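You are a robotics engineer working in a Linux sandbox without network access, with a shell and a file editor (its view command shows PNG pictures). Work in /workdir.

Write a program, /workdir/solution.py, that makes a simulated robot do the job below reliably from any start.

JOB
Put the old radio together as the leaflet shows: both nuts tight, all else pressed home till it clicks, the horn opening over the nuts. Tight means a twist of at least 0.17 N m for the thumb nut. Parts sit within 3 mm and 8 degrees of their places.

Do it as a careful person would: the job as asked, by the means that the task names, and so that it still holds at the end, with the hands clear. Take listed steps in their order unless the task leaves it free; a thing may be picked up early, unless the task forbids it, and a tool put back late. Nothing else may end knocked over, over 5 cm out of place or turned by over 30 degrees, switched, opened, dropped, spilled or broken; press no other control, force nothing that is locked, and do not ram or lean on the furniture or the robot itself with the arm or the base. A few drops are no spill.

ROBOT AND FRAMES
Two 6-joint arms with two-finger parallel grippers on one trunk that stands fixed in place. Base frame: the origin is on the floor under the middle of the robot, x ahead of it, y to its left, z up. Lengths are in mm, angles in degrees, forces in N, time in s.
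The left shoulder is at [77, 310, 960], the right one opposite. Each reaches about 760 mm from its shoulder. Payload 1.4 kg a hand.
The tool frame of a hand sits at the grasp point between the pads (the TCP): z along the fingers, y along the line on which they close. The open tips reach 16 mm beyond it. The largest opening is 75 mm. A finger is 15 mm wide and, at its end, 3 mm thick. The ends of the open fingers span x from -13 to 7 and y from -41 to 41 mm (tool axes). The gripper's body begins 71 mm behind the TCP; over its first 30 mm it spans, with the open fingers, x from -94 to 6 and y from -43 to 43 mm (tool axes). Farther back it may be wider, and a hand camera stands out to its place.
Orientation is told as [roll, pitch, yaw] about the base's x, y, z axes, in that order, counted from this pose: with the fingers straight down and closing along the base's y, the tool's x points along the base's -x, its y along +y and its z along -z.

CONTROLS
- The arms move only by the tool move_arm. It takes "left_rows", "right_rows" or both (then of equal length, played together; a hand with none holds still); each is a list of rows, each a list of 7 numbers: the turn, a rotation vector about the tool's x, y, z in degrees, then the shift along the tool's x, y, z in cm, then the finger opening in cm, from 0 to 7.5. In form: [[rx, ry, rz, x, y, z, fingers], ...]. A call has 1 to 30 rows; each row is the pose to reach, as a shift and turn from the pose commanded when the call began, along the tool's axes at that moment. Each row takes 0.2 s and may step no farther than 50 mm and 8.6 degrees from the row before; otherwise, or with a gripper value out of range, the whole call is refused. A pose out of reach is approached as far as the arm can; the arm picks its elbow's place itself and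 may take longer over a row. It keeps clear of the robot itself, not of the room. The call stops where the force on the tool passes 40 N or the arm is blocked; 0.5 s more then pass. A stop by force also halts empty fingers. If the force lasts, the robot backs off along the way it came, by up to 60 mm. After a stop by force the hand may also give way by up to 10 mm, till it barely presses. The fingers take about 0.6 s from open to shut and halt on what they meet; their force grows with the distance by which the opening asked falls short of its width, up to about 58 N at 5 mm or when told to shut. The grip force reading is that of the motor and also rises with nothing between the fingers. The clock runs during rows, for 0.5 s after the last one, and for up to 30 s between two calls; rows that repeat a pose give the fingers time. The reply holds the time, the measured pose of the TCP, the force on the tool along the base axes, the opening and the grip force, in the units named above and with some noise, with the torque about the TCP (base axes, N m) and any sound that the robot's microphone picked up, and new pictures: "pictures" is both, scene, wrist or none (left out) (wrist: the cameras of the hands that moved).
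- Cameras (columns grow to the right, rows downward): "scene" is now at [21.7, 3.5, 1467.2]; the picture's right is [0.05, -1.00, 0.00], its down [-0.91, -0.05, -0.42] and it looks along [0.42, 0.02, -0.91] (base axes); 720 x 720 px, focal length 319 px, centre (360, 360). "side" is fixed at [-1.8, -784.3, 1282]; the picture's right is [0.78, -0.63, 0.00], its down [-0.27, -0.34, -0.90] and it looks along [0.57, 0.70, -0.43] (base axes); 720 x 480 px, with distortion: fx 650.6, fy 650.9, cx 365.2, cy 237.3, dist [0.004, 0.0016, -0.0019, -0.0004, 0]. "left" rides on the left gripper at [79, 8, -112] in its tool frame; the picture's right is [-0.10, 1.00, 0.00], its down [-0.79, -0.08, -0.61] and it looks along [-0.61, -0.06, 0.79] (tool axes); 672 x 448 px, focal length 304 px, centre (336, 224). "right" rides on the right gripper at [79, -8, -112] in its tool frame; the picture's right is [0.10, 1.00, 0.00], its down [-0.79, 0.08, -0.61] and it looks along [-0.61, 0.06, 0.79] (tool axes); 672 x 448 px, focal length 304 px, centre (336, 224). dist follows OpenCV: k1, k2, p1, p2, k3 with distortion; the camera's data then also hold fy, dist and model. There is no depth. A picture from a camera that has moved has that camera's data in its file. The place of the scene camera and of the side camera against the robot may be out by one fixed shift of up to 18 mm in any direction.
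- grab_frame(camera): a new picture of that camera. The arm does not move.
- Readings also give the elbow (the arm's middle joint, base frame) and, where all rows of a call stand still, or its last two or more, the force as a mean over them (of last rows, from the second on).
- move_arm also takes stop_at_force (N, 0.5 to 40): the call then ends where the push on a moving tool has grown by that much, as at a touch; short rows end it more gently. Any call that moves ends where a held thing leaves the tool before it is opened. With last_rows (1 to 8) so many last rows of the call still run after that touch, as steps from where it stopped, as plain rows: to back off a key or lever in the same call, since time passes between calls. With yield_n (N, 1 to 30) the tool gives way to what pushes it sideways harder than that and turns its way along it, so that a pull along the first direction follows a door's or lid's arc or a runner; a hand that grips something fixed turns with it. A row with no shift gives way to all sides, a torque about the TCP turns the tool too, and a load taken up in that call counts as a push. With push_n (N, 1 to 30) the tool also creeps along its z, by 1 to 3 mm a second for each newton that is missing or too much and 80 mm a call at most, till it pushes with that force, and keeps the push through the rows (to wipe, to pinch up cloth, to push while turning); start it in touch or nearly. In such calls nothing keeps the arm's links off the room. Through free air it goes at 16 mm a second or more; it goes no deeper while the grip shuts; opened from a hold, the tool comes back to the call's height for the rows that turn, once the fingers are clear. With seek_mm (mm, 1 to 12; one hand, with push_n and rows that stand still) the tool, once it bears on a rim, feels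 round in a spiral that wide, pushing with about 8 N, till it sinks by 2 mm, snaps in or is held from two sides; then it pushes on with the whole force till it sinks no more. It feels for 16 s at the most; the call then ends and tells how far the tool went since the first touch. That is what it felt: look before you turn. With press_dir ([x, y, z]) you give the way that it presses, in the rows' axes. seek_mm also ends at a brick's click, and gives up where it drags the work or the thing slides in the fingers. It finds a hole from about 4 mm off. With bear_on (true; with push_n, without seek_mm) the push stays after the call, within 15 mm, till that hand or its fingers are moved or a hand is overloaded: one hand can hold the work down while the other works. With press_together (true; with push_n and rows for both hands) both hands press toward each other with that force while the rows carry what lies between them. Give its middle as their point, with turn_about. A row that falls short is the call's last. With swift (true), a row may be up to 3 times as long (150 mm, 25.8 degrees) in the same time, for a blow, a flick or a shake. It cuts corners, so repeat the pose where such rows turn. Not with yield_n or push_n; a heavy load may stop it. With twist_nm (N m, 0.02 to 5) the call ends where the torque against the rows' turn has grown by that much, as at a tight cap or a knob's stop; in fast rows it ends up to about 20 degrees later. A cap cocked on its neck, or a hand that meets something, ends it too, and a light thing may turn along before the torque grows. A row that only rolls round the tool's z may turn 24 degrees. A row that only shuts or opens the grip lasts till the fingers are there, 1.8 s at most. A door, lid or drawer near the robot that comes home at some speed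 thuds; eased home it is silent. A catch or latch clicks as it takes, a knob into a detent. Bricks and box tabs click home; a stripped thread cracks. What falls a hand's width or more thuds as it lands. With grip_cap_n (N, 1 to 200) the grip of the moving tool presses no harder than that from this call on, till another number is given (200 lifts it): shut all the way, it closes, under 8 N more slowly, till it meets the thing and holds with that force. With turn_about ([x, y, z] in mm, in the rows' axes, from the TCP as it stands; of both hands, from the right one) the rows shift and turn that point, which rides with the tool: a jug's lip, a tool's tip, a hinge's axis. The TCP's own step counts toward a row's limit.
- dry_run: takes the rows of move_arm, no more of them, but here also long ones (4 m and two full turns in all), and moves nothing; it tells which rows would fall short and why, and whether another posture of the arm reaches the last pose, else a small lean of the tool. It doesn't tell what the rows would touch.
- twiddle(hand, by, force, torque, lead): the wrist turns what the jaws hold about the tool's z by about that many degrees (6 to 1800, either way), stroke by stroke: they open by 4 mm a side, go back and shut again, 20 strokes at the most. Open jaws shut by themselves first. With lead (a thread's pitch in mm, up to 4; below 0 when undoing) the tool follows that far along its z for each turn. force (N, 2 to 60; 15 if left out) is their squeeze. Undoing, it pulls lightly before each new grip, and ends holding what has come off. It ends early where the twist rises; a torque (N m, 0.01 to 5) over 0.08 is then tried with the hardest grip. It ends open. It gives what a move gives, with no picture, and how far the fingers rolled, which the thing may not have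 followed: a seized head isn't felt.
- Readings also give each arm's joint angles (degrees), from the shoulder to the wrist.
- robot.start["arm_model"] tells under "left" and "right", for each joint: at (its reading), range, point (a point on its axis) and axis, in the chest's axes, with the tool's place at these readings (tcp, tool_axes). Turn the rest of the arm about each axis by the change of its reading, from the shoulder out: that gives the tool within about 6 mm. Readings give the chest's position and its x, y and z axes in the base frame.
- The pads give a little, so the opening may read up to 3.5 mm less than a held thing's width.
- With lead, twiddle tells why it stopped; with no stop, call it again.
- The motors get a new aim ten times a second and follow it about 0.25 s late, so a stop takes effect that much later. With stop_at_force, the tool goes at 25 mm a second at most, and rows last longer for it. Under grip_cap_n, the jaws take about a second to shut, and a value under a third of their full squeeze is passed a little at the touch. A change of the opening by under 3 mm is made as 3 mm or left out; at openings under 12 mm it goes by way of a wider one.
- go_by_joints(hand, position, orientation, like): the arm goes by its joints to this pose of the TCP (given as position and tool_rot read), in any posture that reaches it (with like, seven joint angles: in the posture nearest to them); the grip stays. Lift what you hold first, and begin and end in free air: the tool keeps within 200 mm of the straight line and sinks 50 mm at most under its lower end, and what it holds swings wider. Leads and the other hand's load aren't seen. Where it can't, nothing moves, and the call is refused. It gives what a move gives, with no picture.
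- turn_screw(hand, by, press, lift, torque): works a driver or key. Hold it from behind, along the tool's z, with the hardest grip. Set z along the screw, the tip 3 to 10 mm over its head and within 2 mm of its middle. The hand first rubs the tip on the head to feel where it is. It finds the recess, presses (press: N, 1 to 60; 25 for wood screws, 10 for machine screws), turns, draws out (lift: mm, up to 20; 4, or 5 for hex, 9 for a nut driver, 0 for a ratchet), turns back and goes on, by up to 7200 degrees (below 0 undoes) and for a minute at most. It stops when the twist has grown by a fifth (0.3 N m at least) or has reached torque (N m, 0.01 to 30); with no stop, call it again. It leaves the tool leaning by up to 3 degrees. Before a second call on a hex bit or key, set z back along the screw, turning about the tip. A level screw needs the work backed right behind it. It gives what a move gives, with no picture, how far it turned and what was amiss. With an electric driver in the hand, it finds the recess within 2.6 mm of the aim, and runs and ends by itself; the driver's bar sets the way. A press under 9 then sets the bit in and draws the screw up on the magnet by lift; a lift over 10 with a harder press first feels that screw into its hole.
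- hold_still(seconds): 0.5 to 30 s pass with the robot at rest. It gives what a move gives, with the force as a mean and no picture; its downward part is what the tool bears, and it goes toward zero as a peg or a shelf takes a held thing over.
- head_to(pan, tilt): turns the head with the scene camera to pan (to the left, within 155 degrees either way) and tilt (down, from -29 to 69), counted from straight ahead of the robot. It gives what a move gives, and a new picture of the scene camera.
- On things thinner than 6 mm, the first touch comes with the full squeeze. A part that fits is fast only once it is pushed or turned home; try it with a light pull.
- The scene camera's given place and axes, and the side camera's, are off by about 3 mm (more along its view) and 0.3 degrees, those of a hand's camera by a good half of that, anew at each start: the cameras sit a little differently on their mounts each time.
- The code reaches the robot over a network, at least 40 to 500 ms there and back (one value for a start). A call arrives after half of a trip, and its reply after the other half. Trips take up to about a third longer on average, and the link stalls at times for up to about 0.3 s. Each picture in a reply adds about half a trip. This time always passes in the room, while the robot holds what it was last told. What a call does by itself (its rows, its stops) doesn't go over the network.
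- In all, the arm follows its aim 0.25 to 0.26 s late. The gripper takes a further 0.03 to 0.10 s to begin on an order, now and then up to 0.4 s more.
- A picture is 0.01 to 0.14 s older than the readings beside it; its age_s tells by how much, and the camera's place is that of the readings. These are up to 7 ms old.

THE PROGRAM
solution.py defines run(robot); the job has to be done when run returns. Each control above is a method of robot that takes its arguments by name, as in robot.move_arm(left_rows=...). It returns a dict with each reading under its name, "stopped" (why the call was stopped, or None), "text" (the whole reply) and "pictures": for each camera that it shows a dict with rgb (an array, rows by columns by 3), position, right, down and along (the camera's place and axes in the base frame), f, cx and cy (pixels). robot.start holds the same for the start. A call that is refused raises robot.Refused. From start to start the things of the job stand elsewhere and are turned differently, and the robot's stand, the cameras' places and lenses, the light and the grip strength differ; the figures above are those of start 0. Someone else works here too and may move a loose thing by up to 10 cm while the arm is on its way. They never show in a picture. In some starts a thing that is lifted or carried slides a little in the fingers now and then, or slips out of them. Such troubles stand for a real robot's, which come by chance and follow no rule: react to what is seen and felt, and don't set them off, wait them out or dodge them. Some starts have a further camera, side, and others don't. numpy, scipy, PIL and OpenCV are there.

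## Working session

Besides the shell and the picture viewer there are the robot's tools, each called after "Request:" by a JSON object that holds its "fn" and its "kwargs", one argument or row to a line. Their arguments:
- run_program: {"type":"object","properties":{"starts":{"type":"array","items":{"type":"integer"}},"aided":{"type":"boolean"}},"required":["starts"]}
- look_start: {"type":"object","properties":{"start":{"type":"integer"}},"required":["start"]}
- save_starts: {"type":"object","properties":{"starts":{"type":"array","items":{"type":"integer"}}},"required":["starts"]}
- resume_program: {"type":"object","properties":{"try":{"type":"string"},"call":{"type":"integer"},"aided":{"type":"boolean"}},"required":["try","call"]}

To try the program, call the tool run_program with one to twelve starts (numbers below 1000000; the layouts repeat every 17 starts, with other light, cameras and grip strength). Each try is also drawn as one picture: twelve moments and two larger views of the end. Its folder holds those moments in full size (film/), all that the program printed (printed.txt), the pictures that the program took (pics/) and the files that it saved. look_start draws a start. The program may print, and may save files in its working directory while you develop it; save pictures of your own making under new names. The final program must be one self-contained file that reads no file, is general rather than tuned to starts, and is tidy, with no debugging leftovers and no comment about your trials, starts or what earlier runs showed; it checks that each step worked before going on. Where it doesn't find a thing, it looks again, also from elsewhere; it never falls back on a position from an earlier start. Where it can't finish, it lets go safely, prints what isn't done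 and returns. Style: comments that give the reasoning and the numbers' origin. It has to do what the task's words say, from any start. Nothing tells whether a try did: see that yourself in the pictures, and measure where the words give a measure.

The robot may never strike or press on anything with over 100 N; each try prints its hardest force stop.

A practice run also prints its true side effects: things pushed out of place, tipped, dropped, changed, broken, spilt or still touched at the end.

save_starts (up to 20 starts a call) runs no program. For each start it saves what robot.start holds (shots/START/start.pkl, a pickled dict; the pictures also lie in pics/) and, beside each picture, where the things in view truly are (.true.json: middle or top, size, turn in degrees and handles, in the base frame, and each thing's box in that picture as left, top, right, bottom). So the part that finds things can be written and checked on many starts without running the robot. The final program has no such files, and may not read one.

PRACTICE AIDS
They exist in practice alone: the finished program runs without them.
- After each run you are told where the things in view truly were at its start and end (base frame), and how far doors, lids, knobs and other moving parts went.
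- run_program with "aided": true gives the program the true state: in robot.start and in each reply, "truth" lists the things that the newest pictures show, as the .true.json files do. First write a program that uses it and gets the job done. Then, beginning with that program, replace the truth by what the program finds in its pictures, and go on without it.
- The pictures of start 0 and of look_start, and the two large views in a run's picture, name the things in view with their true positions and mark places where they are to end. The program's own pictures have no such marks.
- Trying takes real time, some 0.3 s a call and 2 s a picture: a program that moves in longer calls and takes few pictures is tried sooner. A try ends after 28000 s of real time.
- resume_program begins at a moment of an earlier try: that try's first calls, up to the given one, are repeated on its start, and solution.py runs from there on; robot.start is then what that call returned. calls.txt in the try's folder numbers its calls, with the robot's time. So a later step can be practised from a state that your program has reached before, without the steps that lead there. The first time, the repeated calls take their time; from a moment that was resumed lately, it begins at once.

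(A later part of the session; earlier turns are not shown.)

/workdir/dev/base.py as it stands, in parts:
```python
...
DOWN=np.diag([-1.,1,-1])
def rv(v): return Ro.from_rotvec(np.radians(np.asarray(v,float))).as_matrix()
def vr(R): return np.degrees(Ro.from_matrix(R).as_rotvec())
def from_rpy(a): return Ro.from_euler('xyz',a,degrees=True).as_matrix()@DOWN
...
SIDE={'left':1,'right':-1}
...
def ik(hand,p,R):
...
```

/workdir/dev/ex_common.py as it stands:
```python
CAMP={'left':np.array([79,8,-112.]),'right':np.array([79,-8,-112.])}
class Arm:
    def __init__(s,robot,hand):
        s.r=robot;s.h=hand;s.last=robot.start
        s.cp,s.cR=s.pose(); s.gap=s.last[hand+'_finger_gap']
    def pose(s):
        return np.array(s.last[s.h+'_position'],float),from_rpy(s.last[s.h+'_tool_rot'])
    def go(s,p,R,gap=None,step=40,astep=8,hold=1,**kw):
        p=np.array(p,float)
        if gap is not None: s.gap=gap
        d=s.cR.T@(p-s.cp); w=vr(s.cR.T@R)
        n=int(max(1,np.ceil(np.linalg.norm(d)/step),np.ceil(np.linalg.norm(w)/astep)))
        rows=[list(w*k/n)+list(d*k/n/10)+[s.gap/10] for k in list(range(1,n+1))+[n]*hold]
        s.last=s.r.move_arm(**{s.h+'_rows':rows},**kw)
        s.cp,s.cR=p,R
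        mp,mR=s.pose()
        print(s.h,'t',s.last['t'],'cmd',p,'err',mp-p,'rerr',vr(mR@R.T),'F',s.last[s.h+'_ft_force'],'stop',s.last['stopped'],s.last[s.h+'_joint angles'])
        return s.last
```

Request:
{"fn": "run_program", "kwargs": {
  "starts": [16],
  "aided": true
}}

```text
start 16: the program ran to its end; ended at 26 s after 15 calls; force stops 0; side effects: none; picture: runs/002_start16/film.png
truly, at the start (base frame, mm): radio cabinet middle [535.0, 10.0, 779.0], turned -90.0 degrees; brass link middle [373.0, -64.0, 749.0], turned -95.0 degrees; thumb nut middle [360.0, -232.0, 748.0], turned -17.0 degrees; thumb nut middle [459.0, -304.0, 748.0], turned -122.0 degrees; radio knob middle [466.0, -221.0, 751.0], turned 19.0 degrees; radio knob middle [407.0, -364.0, 751.0], turned -7.0 degrees; radio valve middle [602.0, 311.0, 757.0], turned -122.0 degrees; radio valve middle [472.0, 453.0, 757.0], turned 110.0 degrees; radio valve middle [568.0, 423.0, 757.0], turned -32.0 degrees; radio valve middle [378.0, 101.0, 757.0], turned 50.0 degrees; tuning coil middle [346.0, 339.0, 748.0], turned -90.0 degrees; tuning coil middle [387.0, 178.0, 748.0], turned 177.0 degrees; speaker horn middle [570.0, -282.0, 841.0], turned -101.0 degrees; coil holder middle [420.0, 295.0, 750.0], turned -90.0 degrees
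truly, at the end (base frame, mm): radio cabinet middle [535.0, 10.0, 779.0], turned -90.0 degrees; brass link middle [373.0, -64.0, 749.0], turned -95.0 degrees; thumb nut middle [360.0, -232.0, 748.0], turned -17.0 degrees; thumb nut middle [459.0, -304.0, 748.0], turned -122.0 degrees; radio knob middle [466.0, -221.0, 751.0], turned 19.0 degrees; radio knob middle [407.0, -364.0, 751.0], turned -7.0 degrees; radio valve middle [602.0, 311.0, 757.0], turned -122.0 degrees; radio valve middle [472.0, 453.0, 757.0], turned 110.0 degrees; radio valve middle [568.0, 423.0, 757.0], turned -32.0 degrees; radio valve middle [378.0, 101.0, 757.0], turned 50.0 degrees; tuning coil middle [346.0, 339.0, 748.0], turned -90.0 degrees; tuning coil middle [387.0, 178.0, 748.0], turned 177.0 degrees; speaker horn middle [570.0, -282.0, 841.0], turned -101.0 degrees; coil holder middle [420.0, 295.0, 750.0], turned -90.0 degrees; latch leaflet middle [759.0, -220.0, 873.0], turned 90.0 degrees; radio leaflet middle [760.0, 249.0, 873.0], turned -90.0 degrees
re': [570.0, -282.0, 841.0], 'size': [110.0, 98.0, 202.0], 'yaw': -101.0, 'tilt': 0, 'foot_top_z': [740.0, 942.0]}, {'name': 'radio leaflet', 'centre': [760.0, 249.0, 873.0], 'size': [420.0, 193.0, 265.0], 'yaw': -90.0, 'tilt': 0, 'foot_top_z': [740.0, 1005.0]}, {'name': 'coil holder', 'centre': [420.0, 295.0, 750.0], 'size': [120.0, 70.0, 20.0], 'yaw': -90.0, 'tilt': 0, 'foot_top_z': [740.0, 760.0]}, {'name': 'slider', 'centre': [1000.0, 245.0, 757.0], 'size': [210.0, 30.0, 34.0], 'yaw': 180.0, 'tilt': 0, 'foot_top_z': [740.0, 774.0]}]
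left t 5.9 cmd [ 715.  400. 1010.] err [-32.1 -68.8 -15.7] rerr [ 0.1 -0.3  0.4] F [-3.3, 0.4, -0.5] stop None [-3.3, 61.4, 0.0, 17.5, 54.9, 87.9, -2.1]
left t 7.6 cmd [ 715.  310. 1010.] err [-35.4 -71.  -16.6] rerr [ 0.  -0.  -0.3] F [-2.4, 1.2, 0.3] stop None [6.5, 60.9, 0.0, 18.6, 54.6, 94.4, 4.3]
left t 8.7 cmd [ 715.  220. 1010.] err [-36.7  10.  -16.1] rerr [ 0.  -0.  -0.3] F [2.0, 0.1, -1.0] stop None [7.5, 62.0, 0.0, 16.2, 56.0, 95.2, 5.0]
left t 9.7 cmd [ 715.  130. 1010.] err [-39.4  86.1 -20. ] rerr [ 0.1  0.5 -0.4] F [2.4, 0.1, -1.0] stop None [9.0, 62.7, 0.0, 15.4, 56.8, 96.2, 6.0]
left t 11.2 cmd [690. 130. 945.] err [-37.8  88.  -19. ] rerr [ 0.   0.3 -0.3] F [6.4, -1.3, 0.3] stop None [9.2, 44.9, 0.0, 63.7, 26.0, 96.4, 6.2]
left t 12.8 cmd [690. 220. 945.] err [-38.9  88.4 -20.7] rerr [0.1 0.4 0.4] F [5.1, 0.4, -0.4] stop None [-0.9, 43.0, 0.0, 67.5, 24.0, 89.7, -0.4]
left t 14.4 cmd [690. 310. 945.] err [-37.6  88.  -16. ] rerr [ 0.1 -0.4  0.3] F [-7.0, -1.0, -1.0] stop None [-10.9, 45.1, 0.0, 63.1, 25.9, 82.4, -7.4]
left t 16.1 cmd [690. 400. 945.] err [-36.   89.7 -16.3] rerr [ 0.2 -0.4  0.4] F [-8.7, -3.6, -1.4] stop None [-20.5, 54.3, 0.0, 46.3, 34.8, 75.7, -14.3]
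left t 17.8 cmd [660. 360. 880.] err [-36.8  87.7 -20.2] rerr [-0.1  0.4 -0.3] F [5.8, 2.0, -0.3] stop None [-17.3, 45.5, 0.0, 77.8, 12.5, 77.4, -12.5]
left t 19.9 cmd [660. 160. 880.] err [-34.8  86.8 -16.4] rerr [-0.  -0.4 -0.3] F [-3.4, 0.6, -1.2] stop None [6.3, 40.7, 0.0, 86.0, 7.0, 94.3, 4.2]
left t 22.3 cmd [ 450.  261. 1000.] err [-33.6  86.6 -20.9] rerr [ 0.3 -0.5  0.3] F [3.7, 0.3, 1.5] stop None [-7.8, 9.7, 0.0, 94.2, 55.7, 87.6, -7.1]
right t 24.3 cmd [520. -60. 930.] err [-47.5 -17.1  15.8] rerr [ 0.3  2.2 -0.3] F [-8.1, -4.5, -2.5] stop None [27.1, 56.5, 0.0, 27.7, 88.7, 93.3, 27.2]
right t 25.8 cmd [560. -60. 880.] err [-48.1 -16.7  13. ] rerr [0.4 2.  0.1] F [5.3, 3.0, 0.2] stop None [27.5, 44.2, 0.0, 63.5, 51.6, 100.1, 25.7]
```

```bash
cd /workdir; ls runs/002_start16 runs/002_start16/pics; head -c 600 runs/002_start16/printed.txt; echo; grep -v "^\[{" runs/002_start16/printed.txt | head -30 | cut -c1-400; cat runs/002_start16/calls.txt | cut -c1-200 | head -5
```

```text
runs/002_start16:
calls.txt
film
film.png
pics
printed.txt
solution.py

runs/002_start16/pics:
000_left.json
000_left.png
000_right.json
000_right.png
000_scene.json
000_scene.png
000_side.json
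000_side.png
002_left.json
002_left.png
003_left.json
003_left.png
005_left.json
005_left.png
006_left.json
006_left.png
007_left.json
007_left.png
008_left.json
008_left.png
010_left.json
010_left.png
011_left.json
011_left.png
012_left.json
012_left.png
013_left.json
013_left.png
015_left.json
015_left.png
017_right.json
017_right.png
017_scene.json
017_scene.png
018_right.json
018_right.png
/workdir/runs/002_start16 3.13.15 (main, Aug  5 2026, 12:25:43) [GCC 15.3.0] True ['Refused', 'start']
[{'name': 'radio cabinet', 'centre': [535.0, 10.0, 779.0], 'size': [358.0, 178.0, 78.0], 'yaw': -90.0, 'tilt': 0, 'foot_top_z': [740.0, 817.0]}, {'name': 'brass link', 'centre': [373.0, -64.0, 749.0], 'size': [76.0, 18.0, 18.0], 'yaw': -95.0, 'tilt': 0, 'foot_top_z': [740.0, 758.0]}, {'name': 'thumb nut', 'centre': [360.0, -232.0, 748.0], 'size': [25.0, 25.0, 17.0], 'yaw': -17.0, 'tilt': 0, 'foot_top_z': [740.0, 757.0]}, {'name': 'thumb nut', 'centre': [459.0, -304.0, 748.0], 'size': [25.0, 2
/workdir/runs/002_start16 3.13.15 (main, Aug  5 2026, 12:25:43) [GCC 15.3.0] True ['Refused', 'start']
left t 2.3 cmd [ 420.  261. 1000.] err [ 1.7  1.  -0.1] rerr [ 0.   0.2 -0.1] F [4.4, -0.4, 1.3] stop None [6.2, 11.5, 0.0, 87.2, 61.6, 92.0, 5.8]
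left t 4.4 cmd [650. 261. 980.] err [-1.3 -0.7 -0.2] rerr [-0.2 -0.   0.1] F [-7.6, 0.4, -1.9] stop None [4.5, 42.1, 0.0, 56.6, 35.5, 93.1, 3.3]
t: 4.4
left_position: [648.7, 260.3, 979.8]
left_tool_rot: [-0.3, -46.0, 0.3]
left_ft_force: [-7.6, 0.4, -1.9]
left_wrist_torque: [0.01, 0.0, -0.01]
left_finger_gap: 75.0
left_grasp_force: 0.0
left_joint angles: [4.5, 42.1, 0.0, 56.6, 35.5, 93.1, 3.3]
left_elbow: [256.0, 284.8, 1155.9]
right_position: [304.2, -139.4, 1004.7]
right_tool_rot: [-0.1, -0.2, 0.3]
right_ft_force: [-0.4, -0.5, 0.4]
right_wrist_torque: [0.03, 0.03, -0.03]
right_finger_gap: 75.0
right_grasp_force: 0.0
right_joint angles: [29.3, 12.9, 0.0, 84.6, 82.4, 90.2, 28.9]
right_elbow: [128.8, -261.1, 1217.0]
left joints allow a turn about the tool's z of: [120.0, -110.0]
chest position: [-0.0, 0.0, 959.9]
chest axes: [[1.0, 0.0, 0.0], [0.0, 1.0, 0.0], [0.0, 0.0, 1.0]]
head pan, tilt: [4.3, 52.8]
dict_keys(['stopped', 'text', 't', 'left_position', 'left_tool_rot', 'left_ft_force', 'left_wrist_torque', 'left_finger_gap', 'left_grasp_force', 'left_joint angles', 'left_elbow', 'right_position', 'right_tool_rot', 'right_ft_force', 'right_wrist_torque', 'right_finger_gap', 'right_grasp_force', 'right_joint angles', 'right_elbow', "left joints allow a turn about the tool's z of", 'chest position
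left t 5.9 cmd [ 715.  400. 1010.] err [-32.1 -68.8 -15.7] rerr [ 0.1 -0.3  0.4] F [-3.3, 0.4, -0.5] stop None [-3.3, 61.4, 0.0, 17.5, 54.9, 87.9, -2.1]
left t 7.6 cmd [ 715.  310. 1010.] err [-35.4 -71.  -16.6] rerr [ 0.  -0.  -0.3] F [-2.4, 1.2, 0.3] stop None [6.5, 60.9, 0.0, 18.6, 54.6, 94.4, 4.3]
left t 8.7 cmd [ 715.  220. 1010.] err [-36.7  10.  -16.1] rerr [ 0.  -0.  -0.3] F [2.0, 0.1, -1.0] stop None [7.5, 62.0, 0.0, 16.2, 56.0, 95.2, 5.0]
left t 9.7 cmd [ 715.  130. 1010.] err [-39.4  86.1 -20. ] rerr [ 0.1  0.5 -0.4] F [2.4, 0.1, -1.0] stop None [9.0, 62.7, 0.0, 15.4, 56.8, 96.2, 6.0]
left t 11.2 cmd [690. 130. 945.] err [-37.8  88.  -19. ] rerr [ 0.   0.3 -0.3] F [6.4, -1.3, 0.3] stop None [9.2, 44.9, 0.0, 63.7, 26.0, 96.4, 6.2]
1 2.3 s move_arm
2 4.4 s move_arm
3 5.9 s move_arm
4 7.6 s move_arm
5 8.7 s move_arm
```

```bash
cd /workdir; cat > dev/mont.py <<'E'
import sys,cv2,numpy as np
# usage: mont.py out cols scale rot180 crop(x0,y0,x1,y1|-) files...
out,cols,sc,rot,crop=sys.argv[1],int(sys.argv[2]),float(sys.argv[3]),int(sys.argv[4]),sys.argv[5]
ims=[]
for f in sys.argv[6:]:
    im=cv2.imread(f)
    if crop!='-':
        x0,y0,x1,y1=map(int,crop.split(','));im=im[y0:y1,x0:x1]
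    if rot: im=im[::-1,::-1]
    im=cv2.resize(im,None,fx=sc,fy=sc,interpolation=cv2.INTER_CUBIC if sc>1 else cv2.INTER_AREA)
    cv2.putText(im,f.split('/')[-1][:-4],(3,12),0,0.45,(0,255,255),1)
    ims.append(im)
H=max(i.shape[0] for i in ims);W=max(i.shape[1] for i in ims)
ims=[cv2.copyMakeBorder(i,0,H-i.shape[0],0,W-i.shape[1],0) for i in ims]
while len(ims)%cols: ims.append(ims[0]*0)
cv2.imwrite(out,np.vstack([np.hstack(ims[i:i+cols]) for i in range(0,len(ims),cols)]))
E
P=runs/002_start16/pics; python3 dev/mont.py v/a.png 2 1.0 1 - $P/002_left.png $P/003_left.png $P/008_left.png $P/015_left.png $P/017_right.png $P/018_right.png
```

```text
(no output)
```

View /workdir/v/a.png

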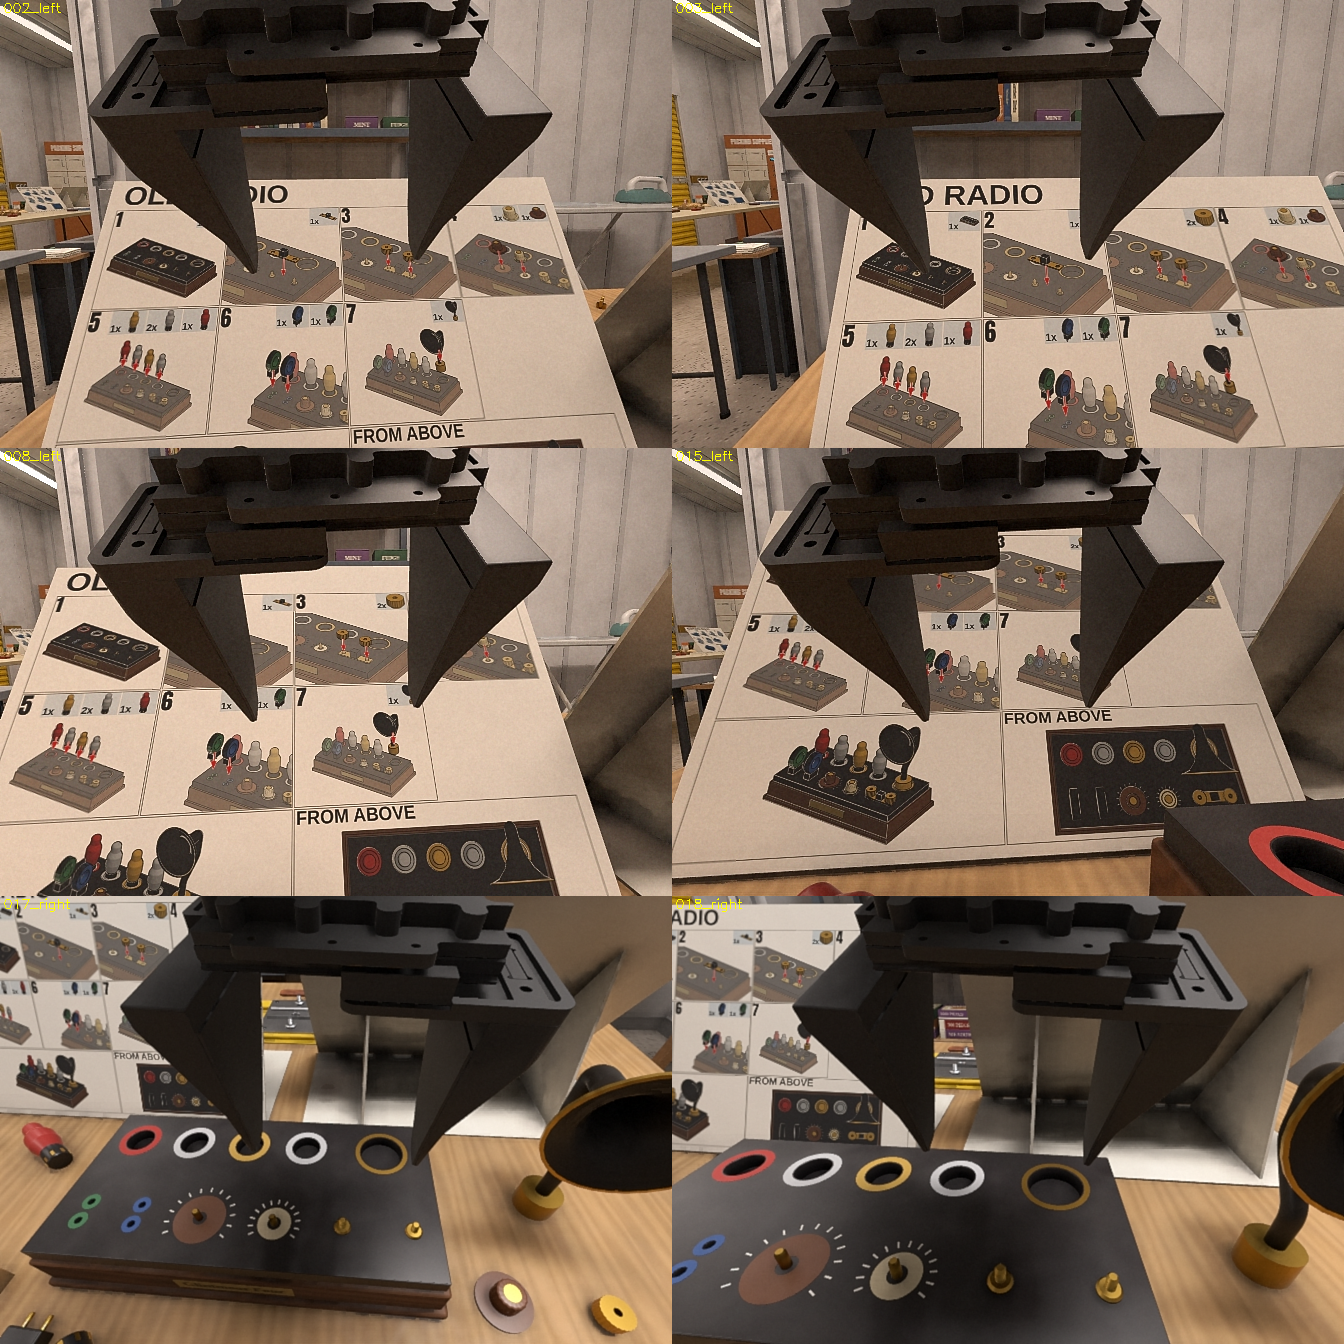

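```bash
cd /workdir; P=runs/002_start16/pics; python3 dev/mont.py v/a.png 1 2.5 1 60,20,610,200 $P/015_left.png $P/003_left.png
cat dev/base.py | sed '/^if __name__/,$d' > solution.py; cat dev/ex_common.py >> solution.py; cat >> solution.py <<'E'
def run(robot):
    L=Arm(robot,'left');R=Arm(robot,'right')
    def look(A,tgt,pitch,yaw,dist,up=14):
        Rm=from_rpy([0,pitch,yaw])
        d=Rm@np.array([-np.sin(np.radians(37.7-up)),0,np.cos(np.radians(37.7-up))])
        p=np.array(tgt)-d*dist-Rm@CAMP[A.h]
        print(ik(A.h,p,Rm)[0])
        A.go(p,Rm,pictures='wrist')
    look(L,[378,101,757],0,-30,170)
    look(L,[387,178,748],0,-20,160)
    look(L,[346,339,748],0,0,160)
    look(L,[420,295,750],0,0,180)
    look(L,[472,453,757],0,20,170)
    look(L,[568,423,757],-10,10,170)
    look(L,[602,311,757],-10,0,170)
    L.go([400,300,950],from_rpy([0,0,0]))
    look(L,[500,110,800],0,-20,170)
    look(L,[500,20,800],-10,-30,170)
    L.go([300,400,950],from_rpy([0,0,0]))
    look(R,[373,-64,749],0,30,160)
    look(R,[360,-232,748],0,10,160)
    look(R,[466,-221,751],0,10,160)
    look(R,[407,-364,751],0,-10,160)
    R.go([400,-300,950],from_rpy([0,0,0]))
    look(R,[570,-282,850],-40,0,260)
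    R.go([400,-200,950],from_rpy([0,0,0]))
    look(R,[500,-100,800],0,20,170)
    look(R,[500,-10,800],-10,30,170)
    look(R,[570,-60,800],-10,30,190)
E
```

```text
(no output)
```

View /workdir/v/a.png

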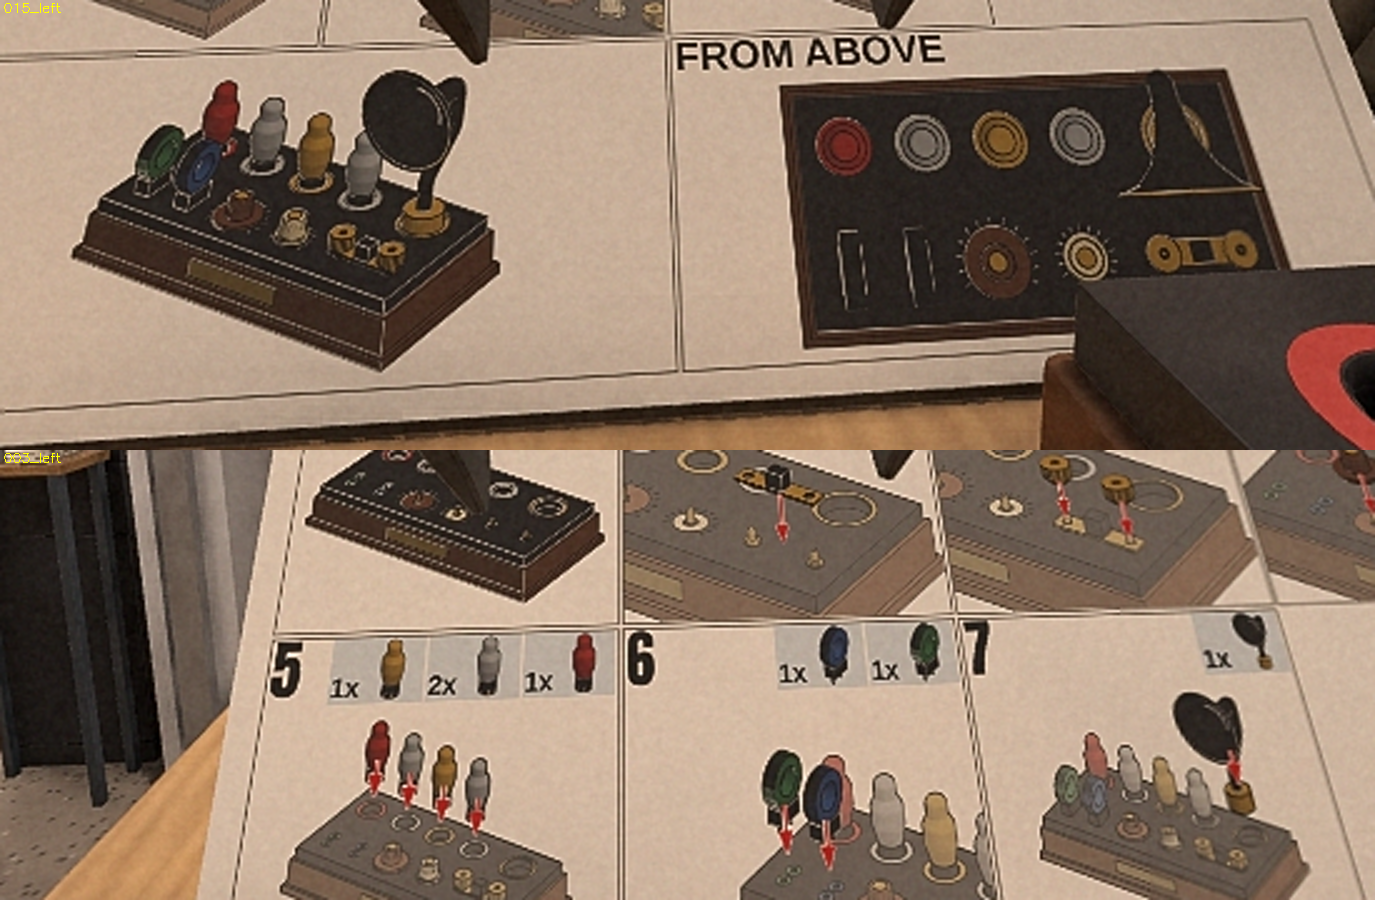

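Request:
{"fn": "run_program", "kwargs": {
  "starts": [16],
  "aided": true
}}

```text
start 16: the program ran to its end; ended at 42 s after 21 calls; force stops 0; side effects: none; picture: runs/003_start16/film.png
truly, at the start (base frame, mm): radio cabinet middle [535.0, 10.0, 779.0], turned -90.0 degrees; brass link middle [373.0, -64.0, 749.0], turned -95.0 degrees; thumb nut middle [360.0, -232.0, 748.0], turned -17.0 degrees; thumb nut middle [459.0, -304.0, 748.0], turned -122.0 degrees; radio knob middle [466.0, -221.0, 751.0], turned 19.0 degrees; radio knob middle [407.0, -364.0, 751.0], turned -7.0 degrees; radio valve middle [602.0, 311.0, 757.0], turned -122.0 degrees; radio valve middle [472.0, 453.0, 757.0], turned 110.0 degrees; radio valve middle [568.0, 423.0, 757.0], turned -32.0 degrees; radio valve middle [378.0, 101.0, 757.0], turned 50.0 degrees; tuning coil middle [346.0, 339.0, 748.0], turned -90.0 degrees; tuning coil middle [387.0, 178.0, 748.0], turned 177.0 degrees; speaker horn middle [570.0, -282.0, 841.0], turned -101.0 degrees; coil holder middle [420.0, 295.0, 750.0], turned -90.0 degrees
truly, at the end (base frame, mm): radio cabinet middle [535.0, 10.0, 779.0], turned -90.0 degrees; brass link middle [373.0, -64.0, 749.0], turned -95.0 degrees; thumb nut middle [360.0, -232.0, 748.0], turned -17.0 degrees; thumb nut middle [459.0, -304.0, 748.0], turned -122.0 degrees; radio knob middle [466.0, -221.0, 751.0], turned 19.0 degrees; radio knob middle [407.0, -364.0, 751.0], turned -7.0 degrees; radio valve middle [602.0, 311.0, 757.0], turned -122.0 degrees; radio valve middle [472.0, 453.0, 757.0], turned 110.0 degrees; radio valve middle [568.0, 423.0, 757.0], turned -32.0 degrees; radio valve middle [386.0, 137.0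, 757.0], turned 133.0 degrees; tuning coil middle [346.0, 339.0, 748.0], turned -90.0 degrees; tuning coil middle [387.0, 189.0, 748.0], turned -168.0 degrees; speaker horn middle [705.0, -262.0, 767.0], turned -109.0 degrees; coil holder middle [420.0, 295.0, 750.0], turned -90.0 degrees; latch leaflet middle [759.0, -220.0, 873.0], turned 90.0 degrees; radio leaflet middle [760.0, 249.0, 873.0], turned -90.0 degrees
.1, 89.7, -2.2]
None
left t 13.6 cmd [604.9 303.  801.9] err [-20.2  65.3  -0.5] rerr [ 0.  -0.5  5.7] F [-2.9, -0.5, 1.0] stop None [-7.4, 78.4, 0.0, 18.0, 73.2, 89.7, -1.7]
left t 16.1 cmd [400. 300. 950.] err [-19.3  40.6  -3.4] rerr [ 0.  -0.3  5.6] F [4.7, -0.4, 1.0] stop None [-7.0, 21.0, 0.0, 87.2, 71.5, 90.0, -1.5]
None
left t 18.5 cmd [507.3  98.8 843.7] err [-0.2 54.7 -0.8] rerr [-0.1 -0.3  6. ] F [-7.6, 2.3, -0.8] stop None [17.8, 66.1, 0.0, 33.8, 79.7, 90.0, 3.8]
None
left t 20.2 cmd [498.5  11.6 844.9] err [ 7.3 55.5 -2. ] rerr [-0.1  0.3  6.1] F [-6.7, 3.1, -0.2] stop None [27.4, 61.9, 0.0, 41.1, 67.1, 90.3, 3.4]
left t 23.7 cmd [300. 400. 950.] err [-29.8  31.1  -1.6] rerr [ 0.1 -0.1  5.9] F [-0.2, 0.3, -1.4] stop None [-28.1, 3.8, 0.0, 107.8, 68.2, 90.0, -22.2]
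[37.1 50.  78.6 51.4  0.   7.1]
right t 26.0 cmd [381.7 -49.7 783.5] err [0.6 0.4 1.4] rerr [-0.  -0.1 -0.4] F [-2.6, -2.5, 1.0] stop None [37.1, 50.0, 0.0, 78.2, 51.7, 90.1, 7.5]
[ 13.6  34.1 107.7  38.1   0.    3.6]
right t 28.1 cmd [ 373.1 -221.6  782.5] err [ 2.  -0.4 -1.3] rerr [-0.2  0.1 -0.2] F [2.4, 1.0, -1.9] stop None [13.5, 34.7, 0.0, 107.2, 38.2, 90.2, 3.7]
[11.9 54.7 69.1 56.2  0.   1.9]
right t 29.7 cmd [ 479.1 -210.6  785.5] err [-0.9  0.2  1.3] rerr [-0.3  0.1 -0.2] F [-6.7, -1.5, 1.2] stop None [12.0, 54.6, 0.0, 69.0, 56.6, 90.3, 2.2]
[-9.3 41.8 93.2 45.   0.   0.7]
right t 31.6 cmd [ 422.9 -358.7  785.5] err [2.4 1.2 0.4] rerr [-0.1  0.2 -0.1] F [4.0, -0.7, -0.9] stop None [-9.0, 42.4, 0.0, 92.1, 45.8, 90.1, 1.1]
right t 33.6 cmd [ 400. -300.  950.] err [ 0.9  1.4 -2. ] rerr [ 0.   0.2 -0.1] F [-0.3, -0.6, -1.3] stop None [0.2, 25.5, 0.0, 80.6, 74.1, 90.0, 0.3]
[  4.4   6.6 115.5  17.9  -2.8   3.4]
right t 35.5 cmd [ 469.4 -274.   930.2] err [ 0.8  0.4 -0.9] rerr [-0.1  0.2  0.2] F [4.6, -0.5, 0.9] stop None [4.4, 7.0, 0.0, 115.3, 18.0, 92.7, 3.1]
right t 37.6 cmd [ 400. -200.  950.] err [-0.6 -0.8  0.4] rerr [-0.4 -0.3  0.4] F [-4.8, -1.2, -1.4] stop None [14.7, 27.8, 0.0, 76.5, 75.5, 90.4, 14.3]
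None
right t 39.3 cmd [507.3 -88.8 843.7] err [-15.8 -14.7  16.1] rerr [ 0.2 -0.6 -3. ] F [-2.4, -1.5, 1.9] stop None [23.9, 69.6, 0.0, 23.1, 86.7, 90.0, 6.9]
None
right t 41.0 cmd [498.5  -1.6 844.9] err [-14.4 -16.5  14. ] rerr [ 0.3  0.1 -3.2] F [-0.9, 0.0, -1.8] stop None [33.3, 65.8, 0.0, 29.9, 74.2, 90.8, 6.5]
None
right t 42.0 cmd [558.9 -57.2 861.5] err [-59.8  25.4   3.7] rerr [ 0.3 -0.4 -3.3] F [-3.2, -3.4, 0.6] stop None [31.3, 71.1, 0.0, 18.0, 80.4, 90.7, 4.5]
```

```bash
cd /workdir; P=runs/003_start16/pics; ls $P/*.png | xargs -n1 basename | tr '\n' ' '; python3 dev/mont.py v/a.png 3 1.3 1 160,20,520,270 $(ls $P/*_left.png | tail -n +2 | head -9);  python3 dev/mont.py v/b.png 3 1.3 1 160,20,520,270 $(ls $P/*_right.png | tail -n +2 | head -9)
```

```text
000_left.png 000_right.png 000_scene.png 000_side.png 001_left.png 002_left.png 003_left.png 005_left.png 006_left.png 007_left.png 009_left.png 011_left.png 013_left.png 016_right.png 017_right.png 018_right.png 020_right.png 022_right.png 025_right.png 026_right.png 028_right.png 
```

View /workdir/v/a.png

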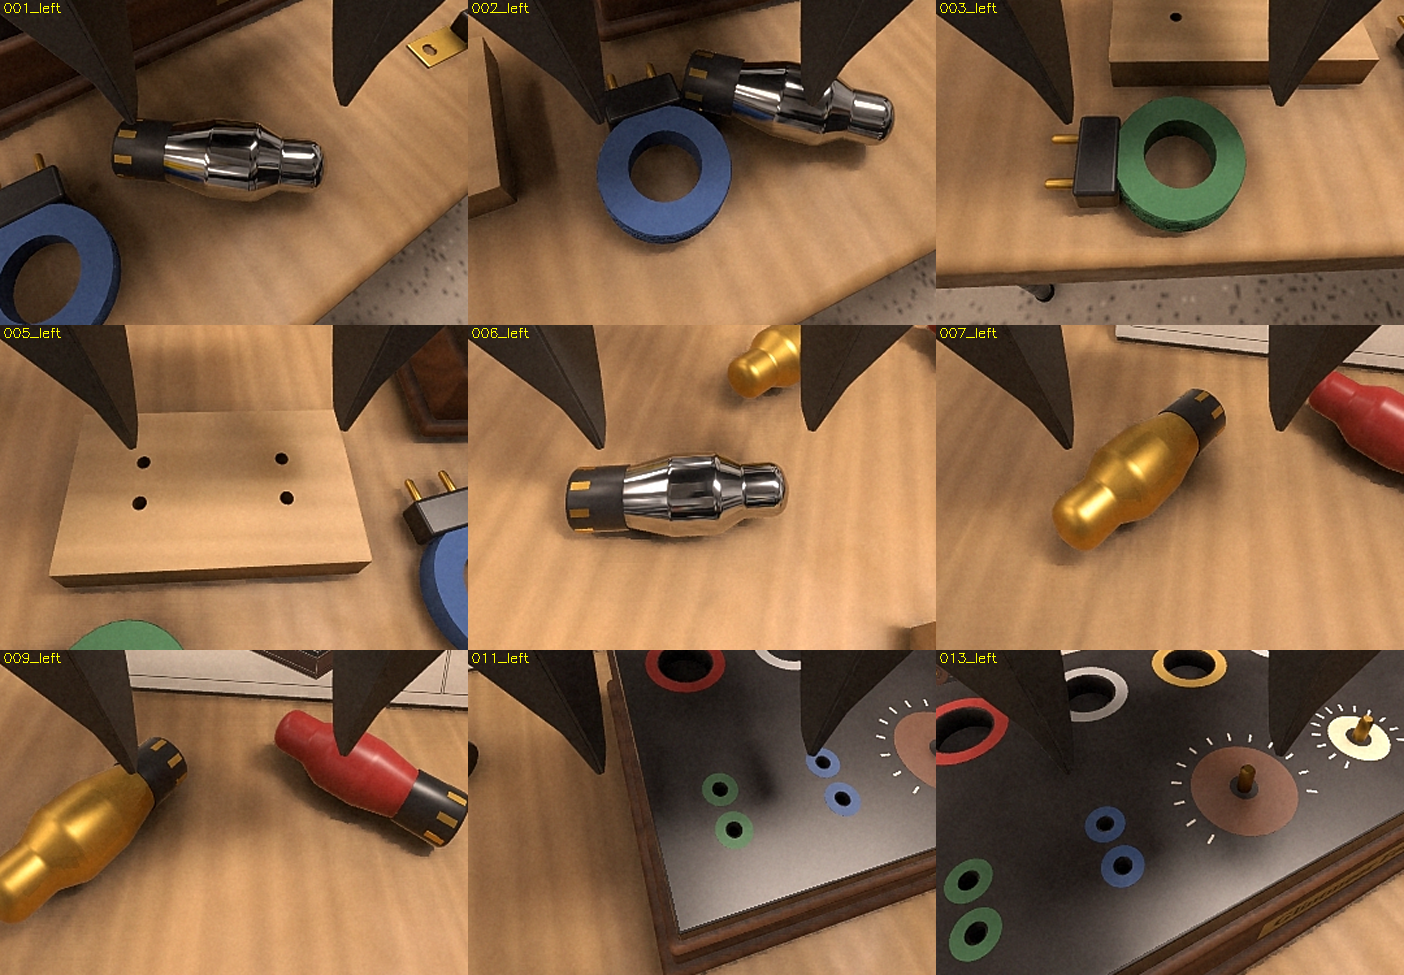

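View /workdir/v/b.png

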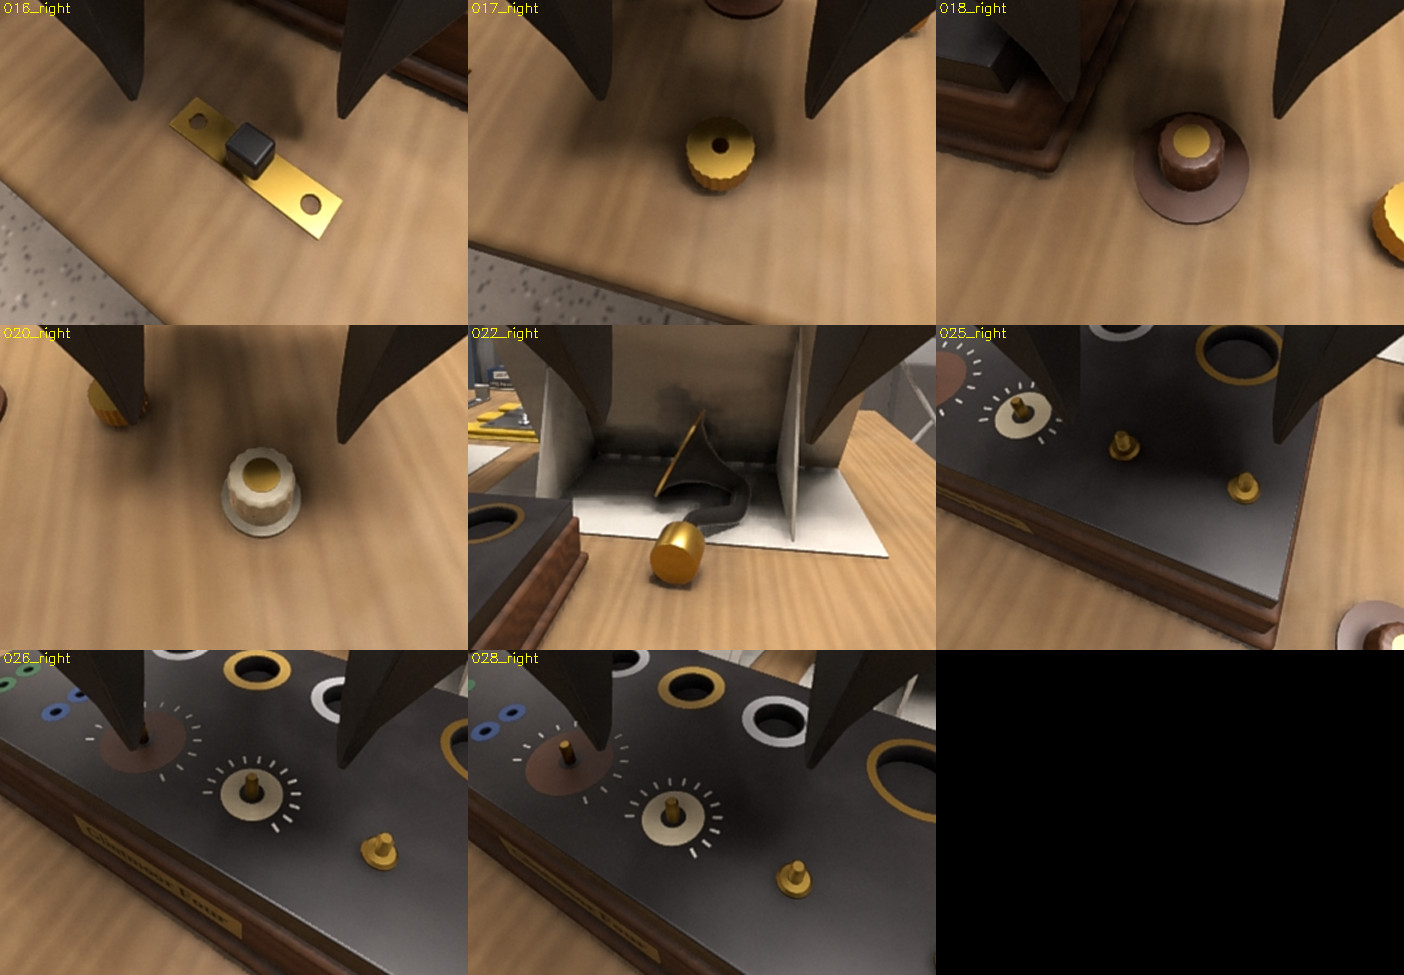

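```bash
cd /workdir; df -h . | tail -1; cat > dev/ex2.py <<'E'
CAMP={'left':np.array([79,8,-112.]),'right':np.array([79,-8,-112.])}
LO=np.array([-100,-80,16,-86,-80,-114]);HI=np.array([100,115,170,86,80,114])
def Rx(a): return rv([a,0,0])
def Ry(a): return rv([0,a,0])
def Rz(a): return rv([0,0,a])
def fk(hand,q):
    R=Rz(q[0]);p=np.array([60,300*SIDE[hand],960.])+R@[20,0,0]
    R=R@Ry(q[1]);p=p+R@[0,0,264]
    R=R@Ry(q[2]-90);p=p+R@[245,0,60]
    R=R@Ry(q[3]-90);p=p+R@[0,0,-74]
    R=R@Rx(q[4])@DOWN@Rz(q[5])
    return p+R@[44,0,166.3],R
def readq(r,hand):
    a=r[hand+'_joint angles'];s=SIDE[hand]
    return np.array([-s*a[0],a[1],a[3],a[4],s*(a[5]-90),-s*a[6]])
LOG=[]
def log(r,tag,**kw):
    n=len(LOG);d={k:v for k,v in r.items() if k not in('pictures','text')};d['tag']=tag;d.update(kw);d['pics']={}
    for c,p in (r.get('pictures') or {}).items():
        cv2.imwrite(f'm{n:03d}_{c}.png',p['rgb'][:,:,::-1]);d['pics'][c]={k:v for k,v in p.items() if k!='rgb'};d['pics'][c]['file']=f'm{n:03d}_{c}.png'
    LOG.append(d);pickle.dump(LOG,open('log.pkl','wb'))
class Arm:
    def __init__(s,robot,hand):
        s.r=robot;s.h=hand;s.last=robot.start
        s.cp,s.cR=s.pose(); s.gap=s.last[hand+'_finger_gap']
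    def pose(s):
        return np.array(s.last[s.h+'_position'],float),from_rpy(s.last[s.h+'_tool_rot'])
    def goq(s,q,gap=None,hold=1,tag='',**kw):
        if gap is not None: s.gap=gap
        q0=ik(s.h,s.cp,s.cR)[0]
        for n in range(1,30):
            P=[fk(s.h,q0+(q-q0)*k/n) for k in range(n+1)]
            if all(np.linalg.norm(a[0]-b[0])<45 and np.linalg.norm(vr(a[1].T@b[1]))<8.3 for a,b in zip(P,P[1:])): break
        rows=[list(vr(s.cR.T@R))+list(s.cR.T@(p-s.cp)/10)+[s.gap/10] for p,R in P[1:]+[P[-1]]*hold]
        s.last=s.r.move_arm(**{s.h+'_rows':rows},**kw)
        s.cp,s.cR=P[-1]
        log(s.last,tag,hand=s.h,qc=q,q0=q0)
        if s.last['stopped']: print('STOP',s.last['stopped'])
        return s.last
    def go(s,p,R,**kw): return s.goq(ik(s.h,np.array(p,float),R)[0],**kw)
def sample_views(hand,rng,cab,n):
    out=[]
    while len(out)<n:
        R=Rz(rng.uniform(-110,110))@Ry(-rng.uniform(-30,50))@Rx(rng.uniform(-25,25))@DOWN
        d=R@np.array([-np.sin(np.radians(22)),0,np.cos(np.radians(22))])
        if d[2]>-0.45: continue
        tgt=np.array([cab[0],cab[1]+rng.uniform(-80,80),800])
        c=tgt-d*rng.uniform(220,360);p=c-R@CAMP[hand]
        q=ik(hand,p,R)[0]
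        if q is None or (q<LO).any() or (q>HI).any() or p[2]<890 or c[2]<930 or p[0]>cab[0]+20 or p[0]<250: continue
        if (p-R@[60,0,90])[2]<930 or (p-R@[44,0,166])[0]>cab[0]+10: continue
        out.append(q)
    o=[out.pop(0)]
    while out: o.append(out.pop(int(np.argmin([np.abs(a-o[-1]).max() for a in out]))))
    return o
def run(robot):
    t0=time.time()
    log(robot.start,'start')
    cab=[t for t in robot.start['truth'] if t['name']=='radio cabinet'][0]['centre']
    A={h:Arm(robot,h) for h in SIDE}
    park={h:np.array([55*SIDE[h],0,90,80,0,0.]) for h in SIDE}
    for h in A: A[h].goq(park[h])
    log(robot.head_to(pan=0,tilt=56),'head')
    rng=np.random.default_rng(int(cab[1])+1000)
    for h in A:
        for g in (75,37,0,75): A[h].goq(park[h],gap=g,hold=4,pictures='wrist' if g<75 else 'none',tag='gap')
        A[h].goq(np.array([0,0,90,80,0,0.]))
        V=sample_views(h,rng,cab,22)
        for i,q in enumerate(V):
            A[h].goq(q,pictures='both' if i%4==0 else 'wrist',tag='view')
            if i%7==3:
                for sg in (1,-1):
                    A[h].goq(q+sg*np.array([3,-2,-2*0+2,3,3,3.]));A[h].goq(q,pictures='wrist',tag='again')
        A[h].goq(np.array([0,0,90,80,0,0.]))
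        A[h].goq(park[h])
    print('real',time.time()-t0)
E
cat dev/base.py | sed '/^if __name__/,$d' > solution.py; cat dev/ex2.py >> solution.py; python3 -c "
from solution import *
q=np.array([20,30,70,40,25,60.]);print(ik('left',*fk('left',q)))
s=pickle.load(open('shots/0/start.pkl','rb'));print(fk('left',readq(s,'left'))[0],fk('right',readq(s,'right'))[0])
print(np.array(sample_views('left',np.random.default_rng(0),[535,10],8)))"
```

```text
/dev/vda        252G  1.5G   80G   2% /
(array([20., 30., 70., 40., 25., 60.]), np.float64(455.3396402325478))
[268.4 449.2 980.1] [ 294.9 -157.1 1013.8]
[[-21.3  29.4  90.8  30.8 -27.4  42.1]
 [-12.8   9.9 103.1  40.9 -16.3  59.1]
 [-16.3  21.7  94.6  37.3 -29.7  63.4]
 [-18.6  27.3  89.7  39.8 -19.8  64.8]
 [-38.5  36.3  55.5  72.3  10.1  53.4]
 [-23.3  58.   37.   74.7  -8.7  27.7]
 [-29.6  50.6  48.8  66.5   4.9  -0.9]
 [-26.   34.9  65.8  62.5  -3.3  19.7]]
```

Request:
{"fn": "run_program", "kwargs": {
  "starts": [10,13,15],
  "aided": true
}}

```text
start 10: the program ran to its end; ended at 147 s after 85 calls; force stops 0; side effects: none; picture: runs/004_start10/film.png
truly, at the start (base frame, mm): radio cabinet middle [535.0, 10.0, 779.0], turned -90.0 degrees; brass link middle [415.0, -233.0, 749.0], turned -28.0 degrees; thumb nut middle [413.0, -324.0, 748.0], turned 61.0 degrees; thumb nut middle [348.0, -403.0, 748.0], turned 20.0 degrees; radio knob middle [526.0, -380.0, 751.0], turned 167.0 degrees; radio knob middle [339.0, -320.0, 751.0], turned -80.0 degrees; radio valve middle [588.0, 376.0, 757.0], turned 38.0 degrees; radio valve middle [379.0, -18.0, 757.0], turned 81.0 degrees; radio valve middle [599.0, 271.0, 757.0], turned 52.0 degrees; radio valve middle [435.0, 439.0,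 757.0], turned 100.0 degrees; tuning coil middle [393.0, 157.0, 748.0], turned 154.0 degrees; tuning coil middle [489.0, 301.0, 748.0], turned -90.0 degrees; speaker horn middle [580.0, -263.0, 789.0], turned -90.0 degrees; coil holder middle [420.0, 295.0, 750.0], turned -90.0 degrees
truly, at the end (base frame, mm): radio cabinet middle [535.0, 10.0, 779.0], turned -90.0 degrees; brass link middle [415.0, -233.0, 749.0], turned -28.0 degrees; thumb nut middle [413.0, -324.0, 748.0], turned 61.0 degrees; thumb nut middle [348.0, -403.0, 748.0], turned 20.0 degrees; radio knob middle [526.0, -380.0, 751.0], turned 167.0 degrees; radio knob middle [339.0, -320.0, 751.0], turned -80.0 degrees; radio valve middle [588.0, 376.0, 757.0], turned 38.0 degrees; radio valve middle [379.0, -18.0, 757.0], turned 81.0 degrees; radio valve middle [599.0, 271.0, 757.0], turned 52.0 degrees; radio valve middle [435.0, 439.0, 757.0], turned 100.0 degrees; tuning coil middle [393.0, 157.0, 748.0], turned 154.0 degrees; tuning coil middle [489.0, 301.0, 748.0], turned -90.0 degrees; speaker horn middle [580.0, -263.0, 789.0], turned -90.0 degrees; coil holder middle [420.0, 295.0, 750.0], turned -90.0 degrees
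real 148.27035784721375

start 13: the program crashed; ended at 0 s after 1 calls; force stops 0; side effects: none; picture: runs/004_start13/film.png
truly, at the start (base frame, mm): radio cabinet middle [529.0, 109.0, 779.0], turned -90.0 degrees; brass link middle [361.0, -57.0, 749.0], turned 165.0 degrees; thumb nut middle [386.0, 90.0, 748.0], turned 114.0 degrees; thumb nut middle [454.0, -198.0, 748.0], turned -126.0 degrees; radio knob middle [602.0, -138.0, 751.0], turned 25.0 degrees; radio knob middle [522.0, -182.0, 751.0], turned -17.0 degrees; radio valve middle [524.0, 370.0, 757.0], turned -20.0 degrees; radio valve middle [351.0, 161.0, 757.0], turned -17.0 degrees; radio valve middle [523.0, 462.0, 757.0], turned 91.0 degrees; radio valve middle [457.0, 498.0, 757.0], turned 0.0 degrees; tuning coil middle [589.0, 533.0, 748.0], turned -103.0 degrees; tuning coil middle [340.0, 381.0, 748.0], turned 50.0 degrees; speaker horn middle [480.0, -324.0, 789.0], turned -95.0 degrees; coil holder middle [420.0, 395.0, 750.0], turned -90.0 degrees
truly, at the end (base frame, mm): radio cabinet middle [529.0, 109.0, 779.0], turned -90.0 degrees; brass link middle [361.0, -57.0, 749.0], turned 165.0 degrees; thumb nut middle [386.0, 90.0, 748.0], turned 114.0 degrees; thumb nut middle [454.0, -198.0, 748.0], turned -126.0 degrees; radio knob middle [602.0, -138.0, 751.0], turned 25.0 degrees; radio knob middle [522.0, -182.0, 751.0], turned -17.0 degrees; radio valve middle [524.0, 370.0, 757.0], turned -20.0 degrees; radio valve middle [351.0, 161.0, 757.0], turned -17.0 degrees; radio valve middle [523.0, 462.0, 757.0], turned 91.0 degrees; radio valve middle [457.0, 498.0, 757.0], turned 0.0 degrees; tuning coil middle [589.0, 533.0, 748.0], turned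 -103.0 degrees; tuning coil middle [340.0, 381.0, 748.0], turned 50.0 degrees; speaker horn middle [480.0, -324.0, 789.0], turned -95.0 degrees; coil holder middle [420.0, 395.0, 750.0], turned -90.0 degrees
Traceback (most recent call last):
  File "solution.py", line 93, in run
    for h in A: A[h].goq(park[h])
                ~~~~~~~~^^^^^^^^^
  File "solution.py", line 66, in goq
    s.last=s.r.move_arm(**{s.h+'_rows':rows},**kw)
           ~~~~~~~~~~~~^^^^^^^^^^^^^^^^^^^^^^^^^^^
Refused: 7.51 is not a number from 0 to 7.5

start 15: the program ran to its end; ended at 133 s after 85 calls; force stops 0; side effects: none; picture: runs/004_start15/film.png
truly, at the start (base frame, mm): radio cabinet middle [535.0, 60.0, 779.0], turned -90.0 degrees; brass link middle [587.0, -384.0, 749.0], turned -17.0 degrees; thumb nut middle [438.0, -345.0, 748.0], turned -46.0 degrees; thumb nut middle [374.0, -29.0, 748.0], turned 134.0 degrees; radio knob middle [347.0, 84.0, 751.0], turned -14.0 degrees; radio knob middle [338.0, -127.0, 751.0], turned -164.0 degrees; radio valve middle [594.0, 429.0, 757.0], turned -129.0 degrees; radio valve middle [459.0, 507.0, 757.0], turned -108.0 degrees; radio valve middle [373.0, 216.0, 757.0], turned 95.0 degrees; radio valve middle [536.0, 434.0, 757.0], turned 100.0 degrees; tuning coil middle [524.0, 316.0, 748.0], turned -10.0 degrees; tuning coil middle [612.0, 303.0, 748.0], turned 55.0 degrees; speaker horn middle [478.0, -227.0, 789.0], turned 34.0 degrees; coil holder middle [420.0, 345.0, 750.0], turned -90.0 degrees
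truly, at the end (base frame, mm): radio cabinet middle [535.0, 60.0, 779.0], turned -90.0 degrees; brass link middle [587.0, -384.0, 749.0], turned -17.0 degrees; thumb nut middle [438.0, -345.0, 748.0], turned -46.0 degrees; thumb nut middle [374.0, -29.0, 748.0], turned 134.0 degrees; radio knob middle [347.0, 84.0, 751.0], turned -14.0 degrees; radio knob middle [338.0, -127.0, 751.0], turned -164.0 degrees; radio valve middle [594.0, 429.0, 757.0], turned -129.0 degrees; radio valve middle [459.0, 507.0, 757.0], turned -108.0 degrees; radio valve middle [373.0, 216.0, 757.0], turned 95.0 degrees; radio valve middle [536.0, 434.0, 757.0], turned 100.0 degrees; tuning coil middle [524.0, 316.0, 748.0], turned -10.0 degrees; tuning coil middle [612.0, 303.0, 748.0], turned 55.0 degrees; speaker horn middle [478.0, -227.0, 789.0], turned 34.0 degrees; coil holder middle [420.0, 345.0, 750.0], turned -90.0 degrees
real 137.08011531829834
```

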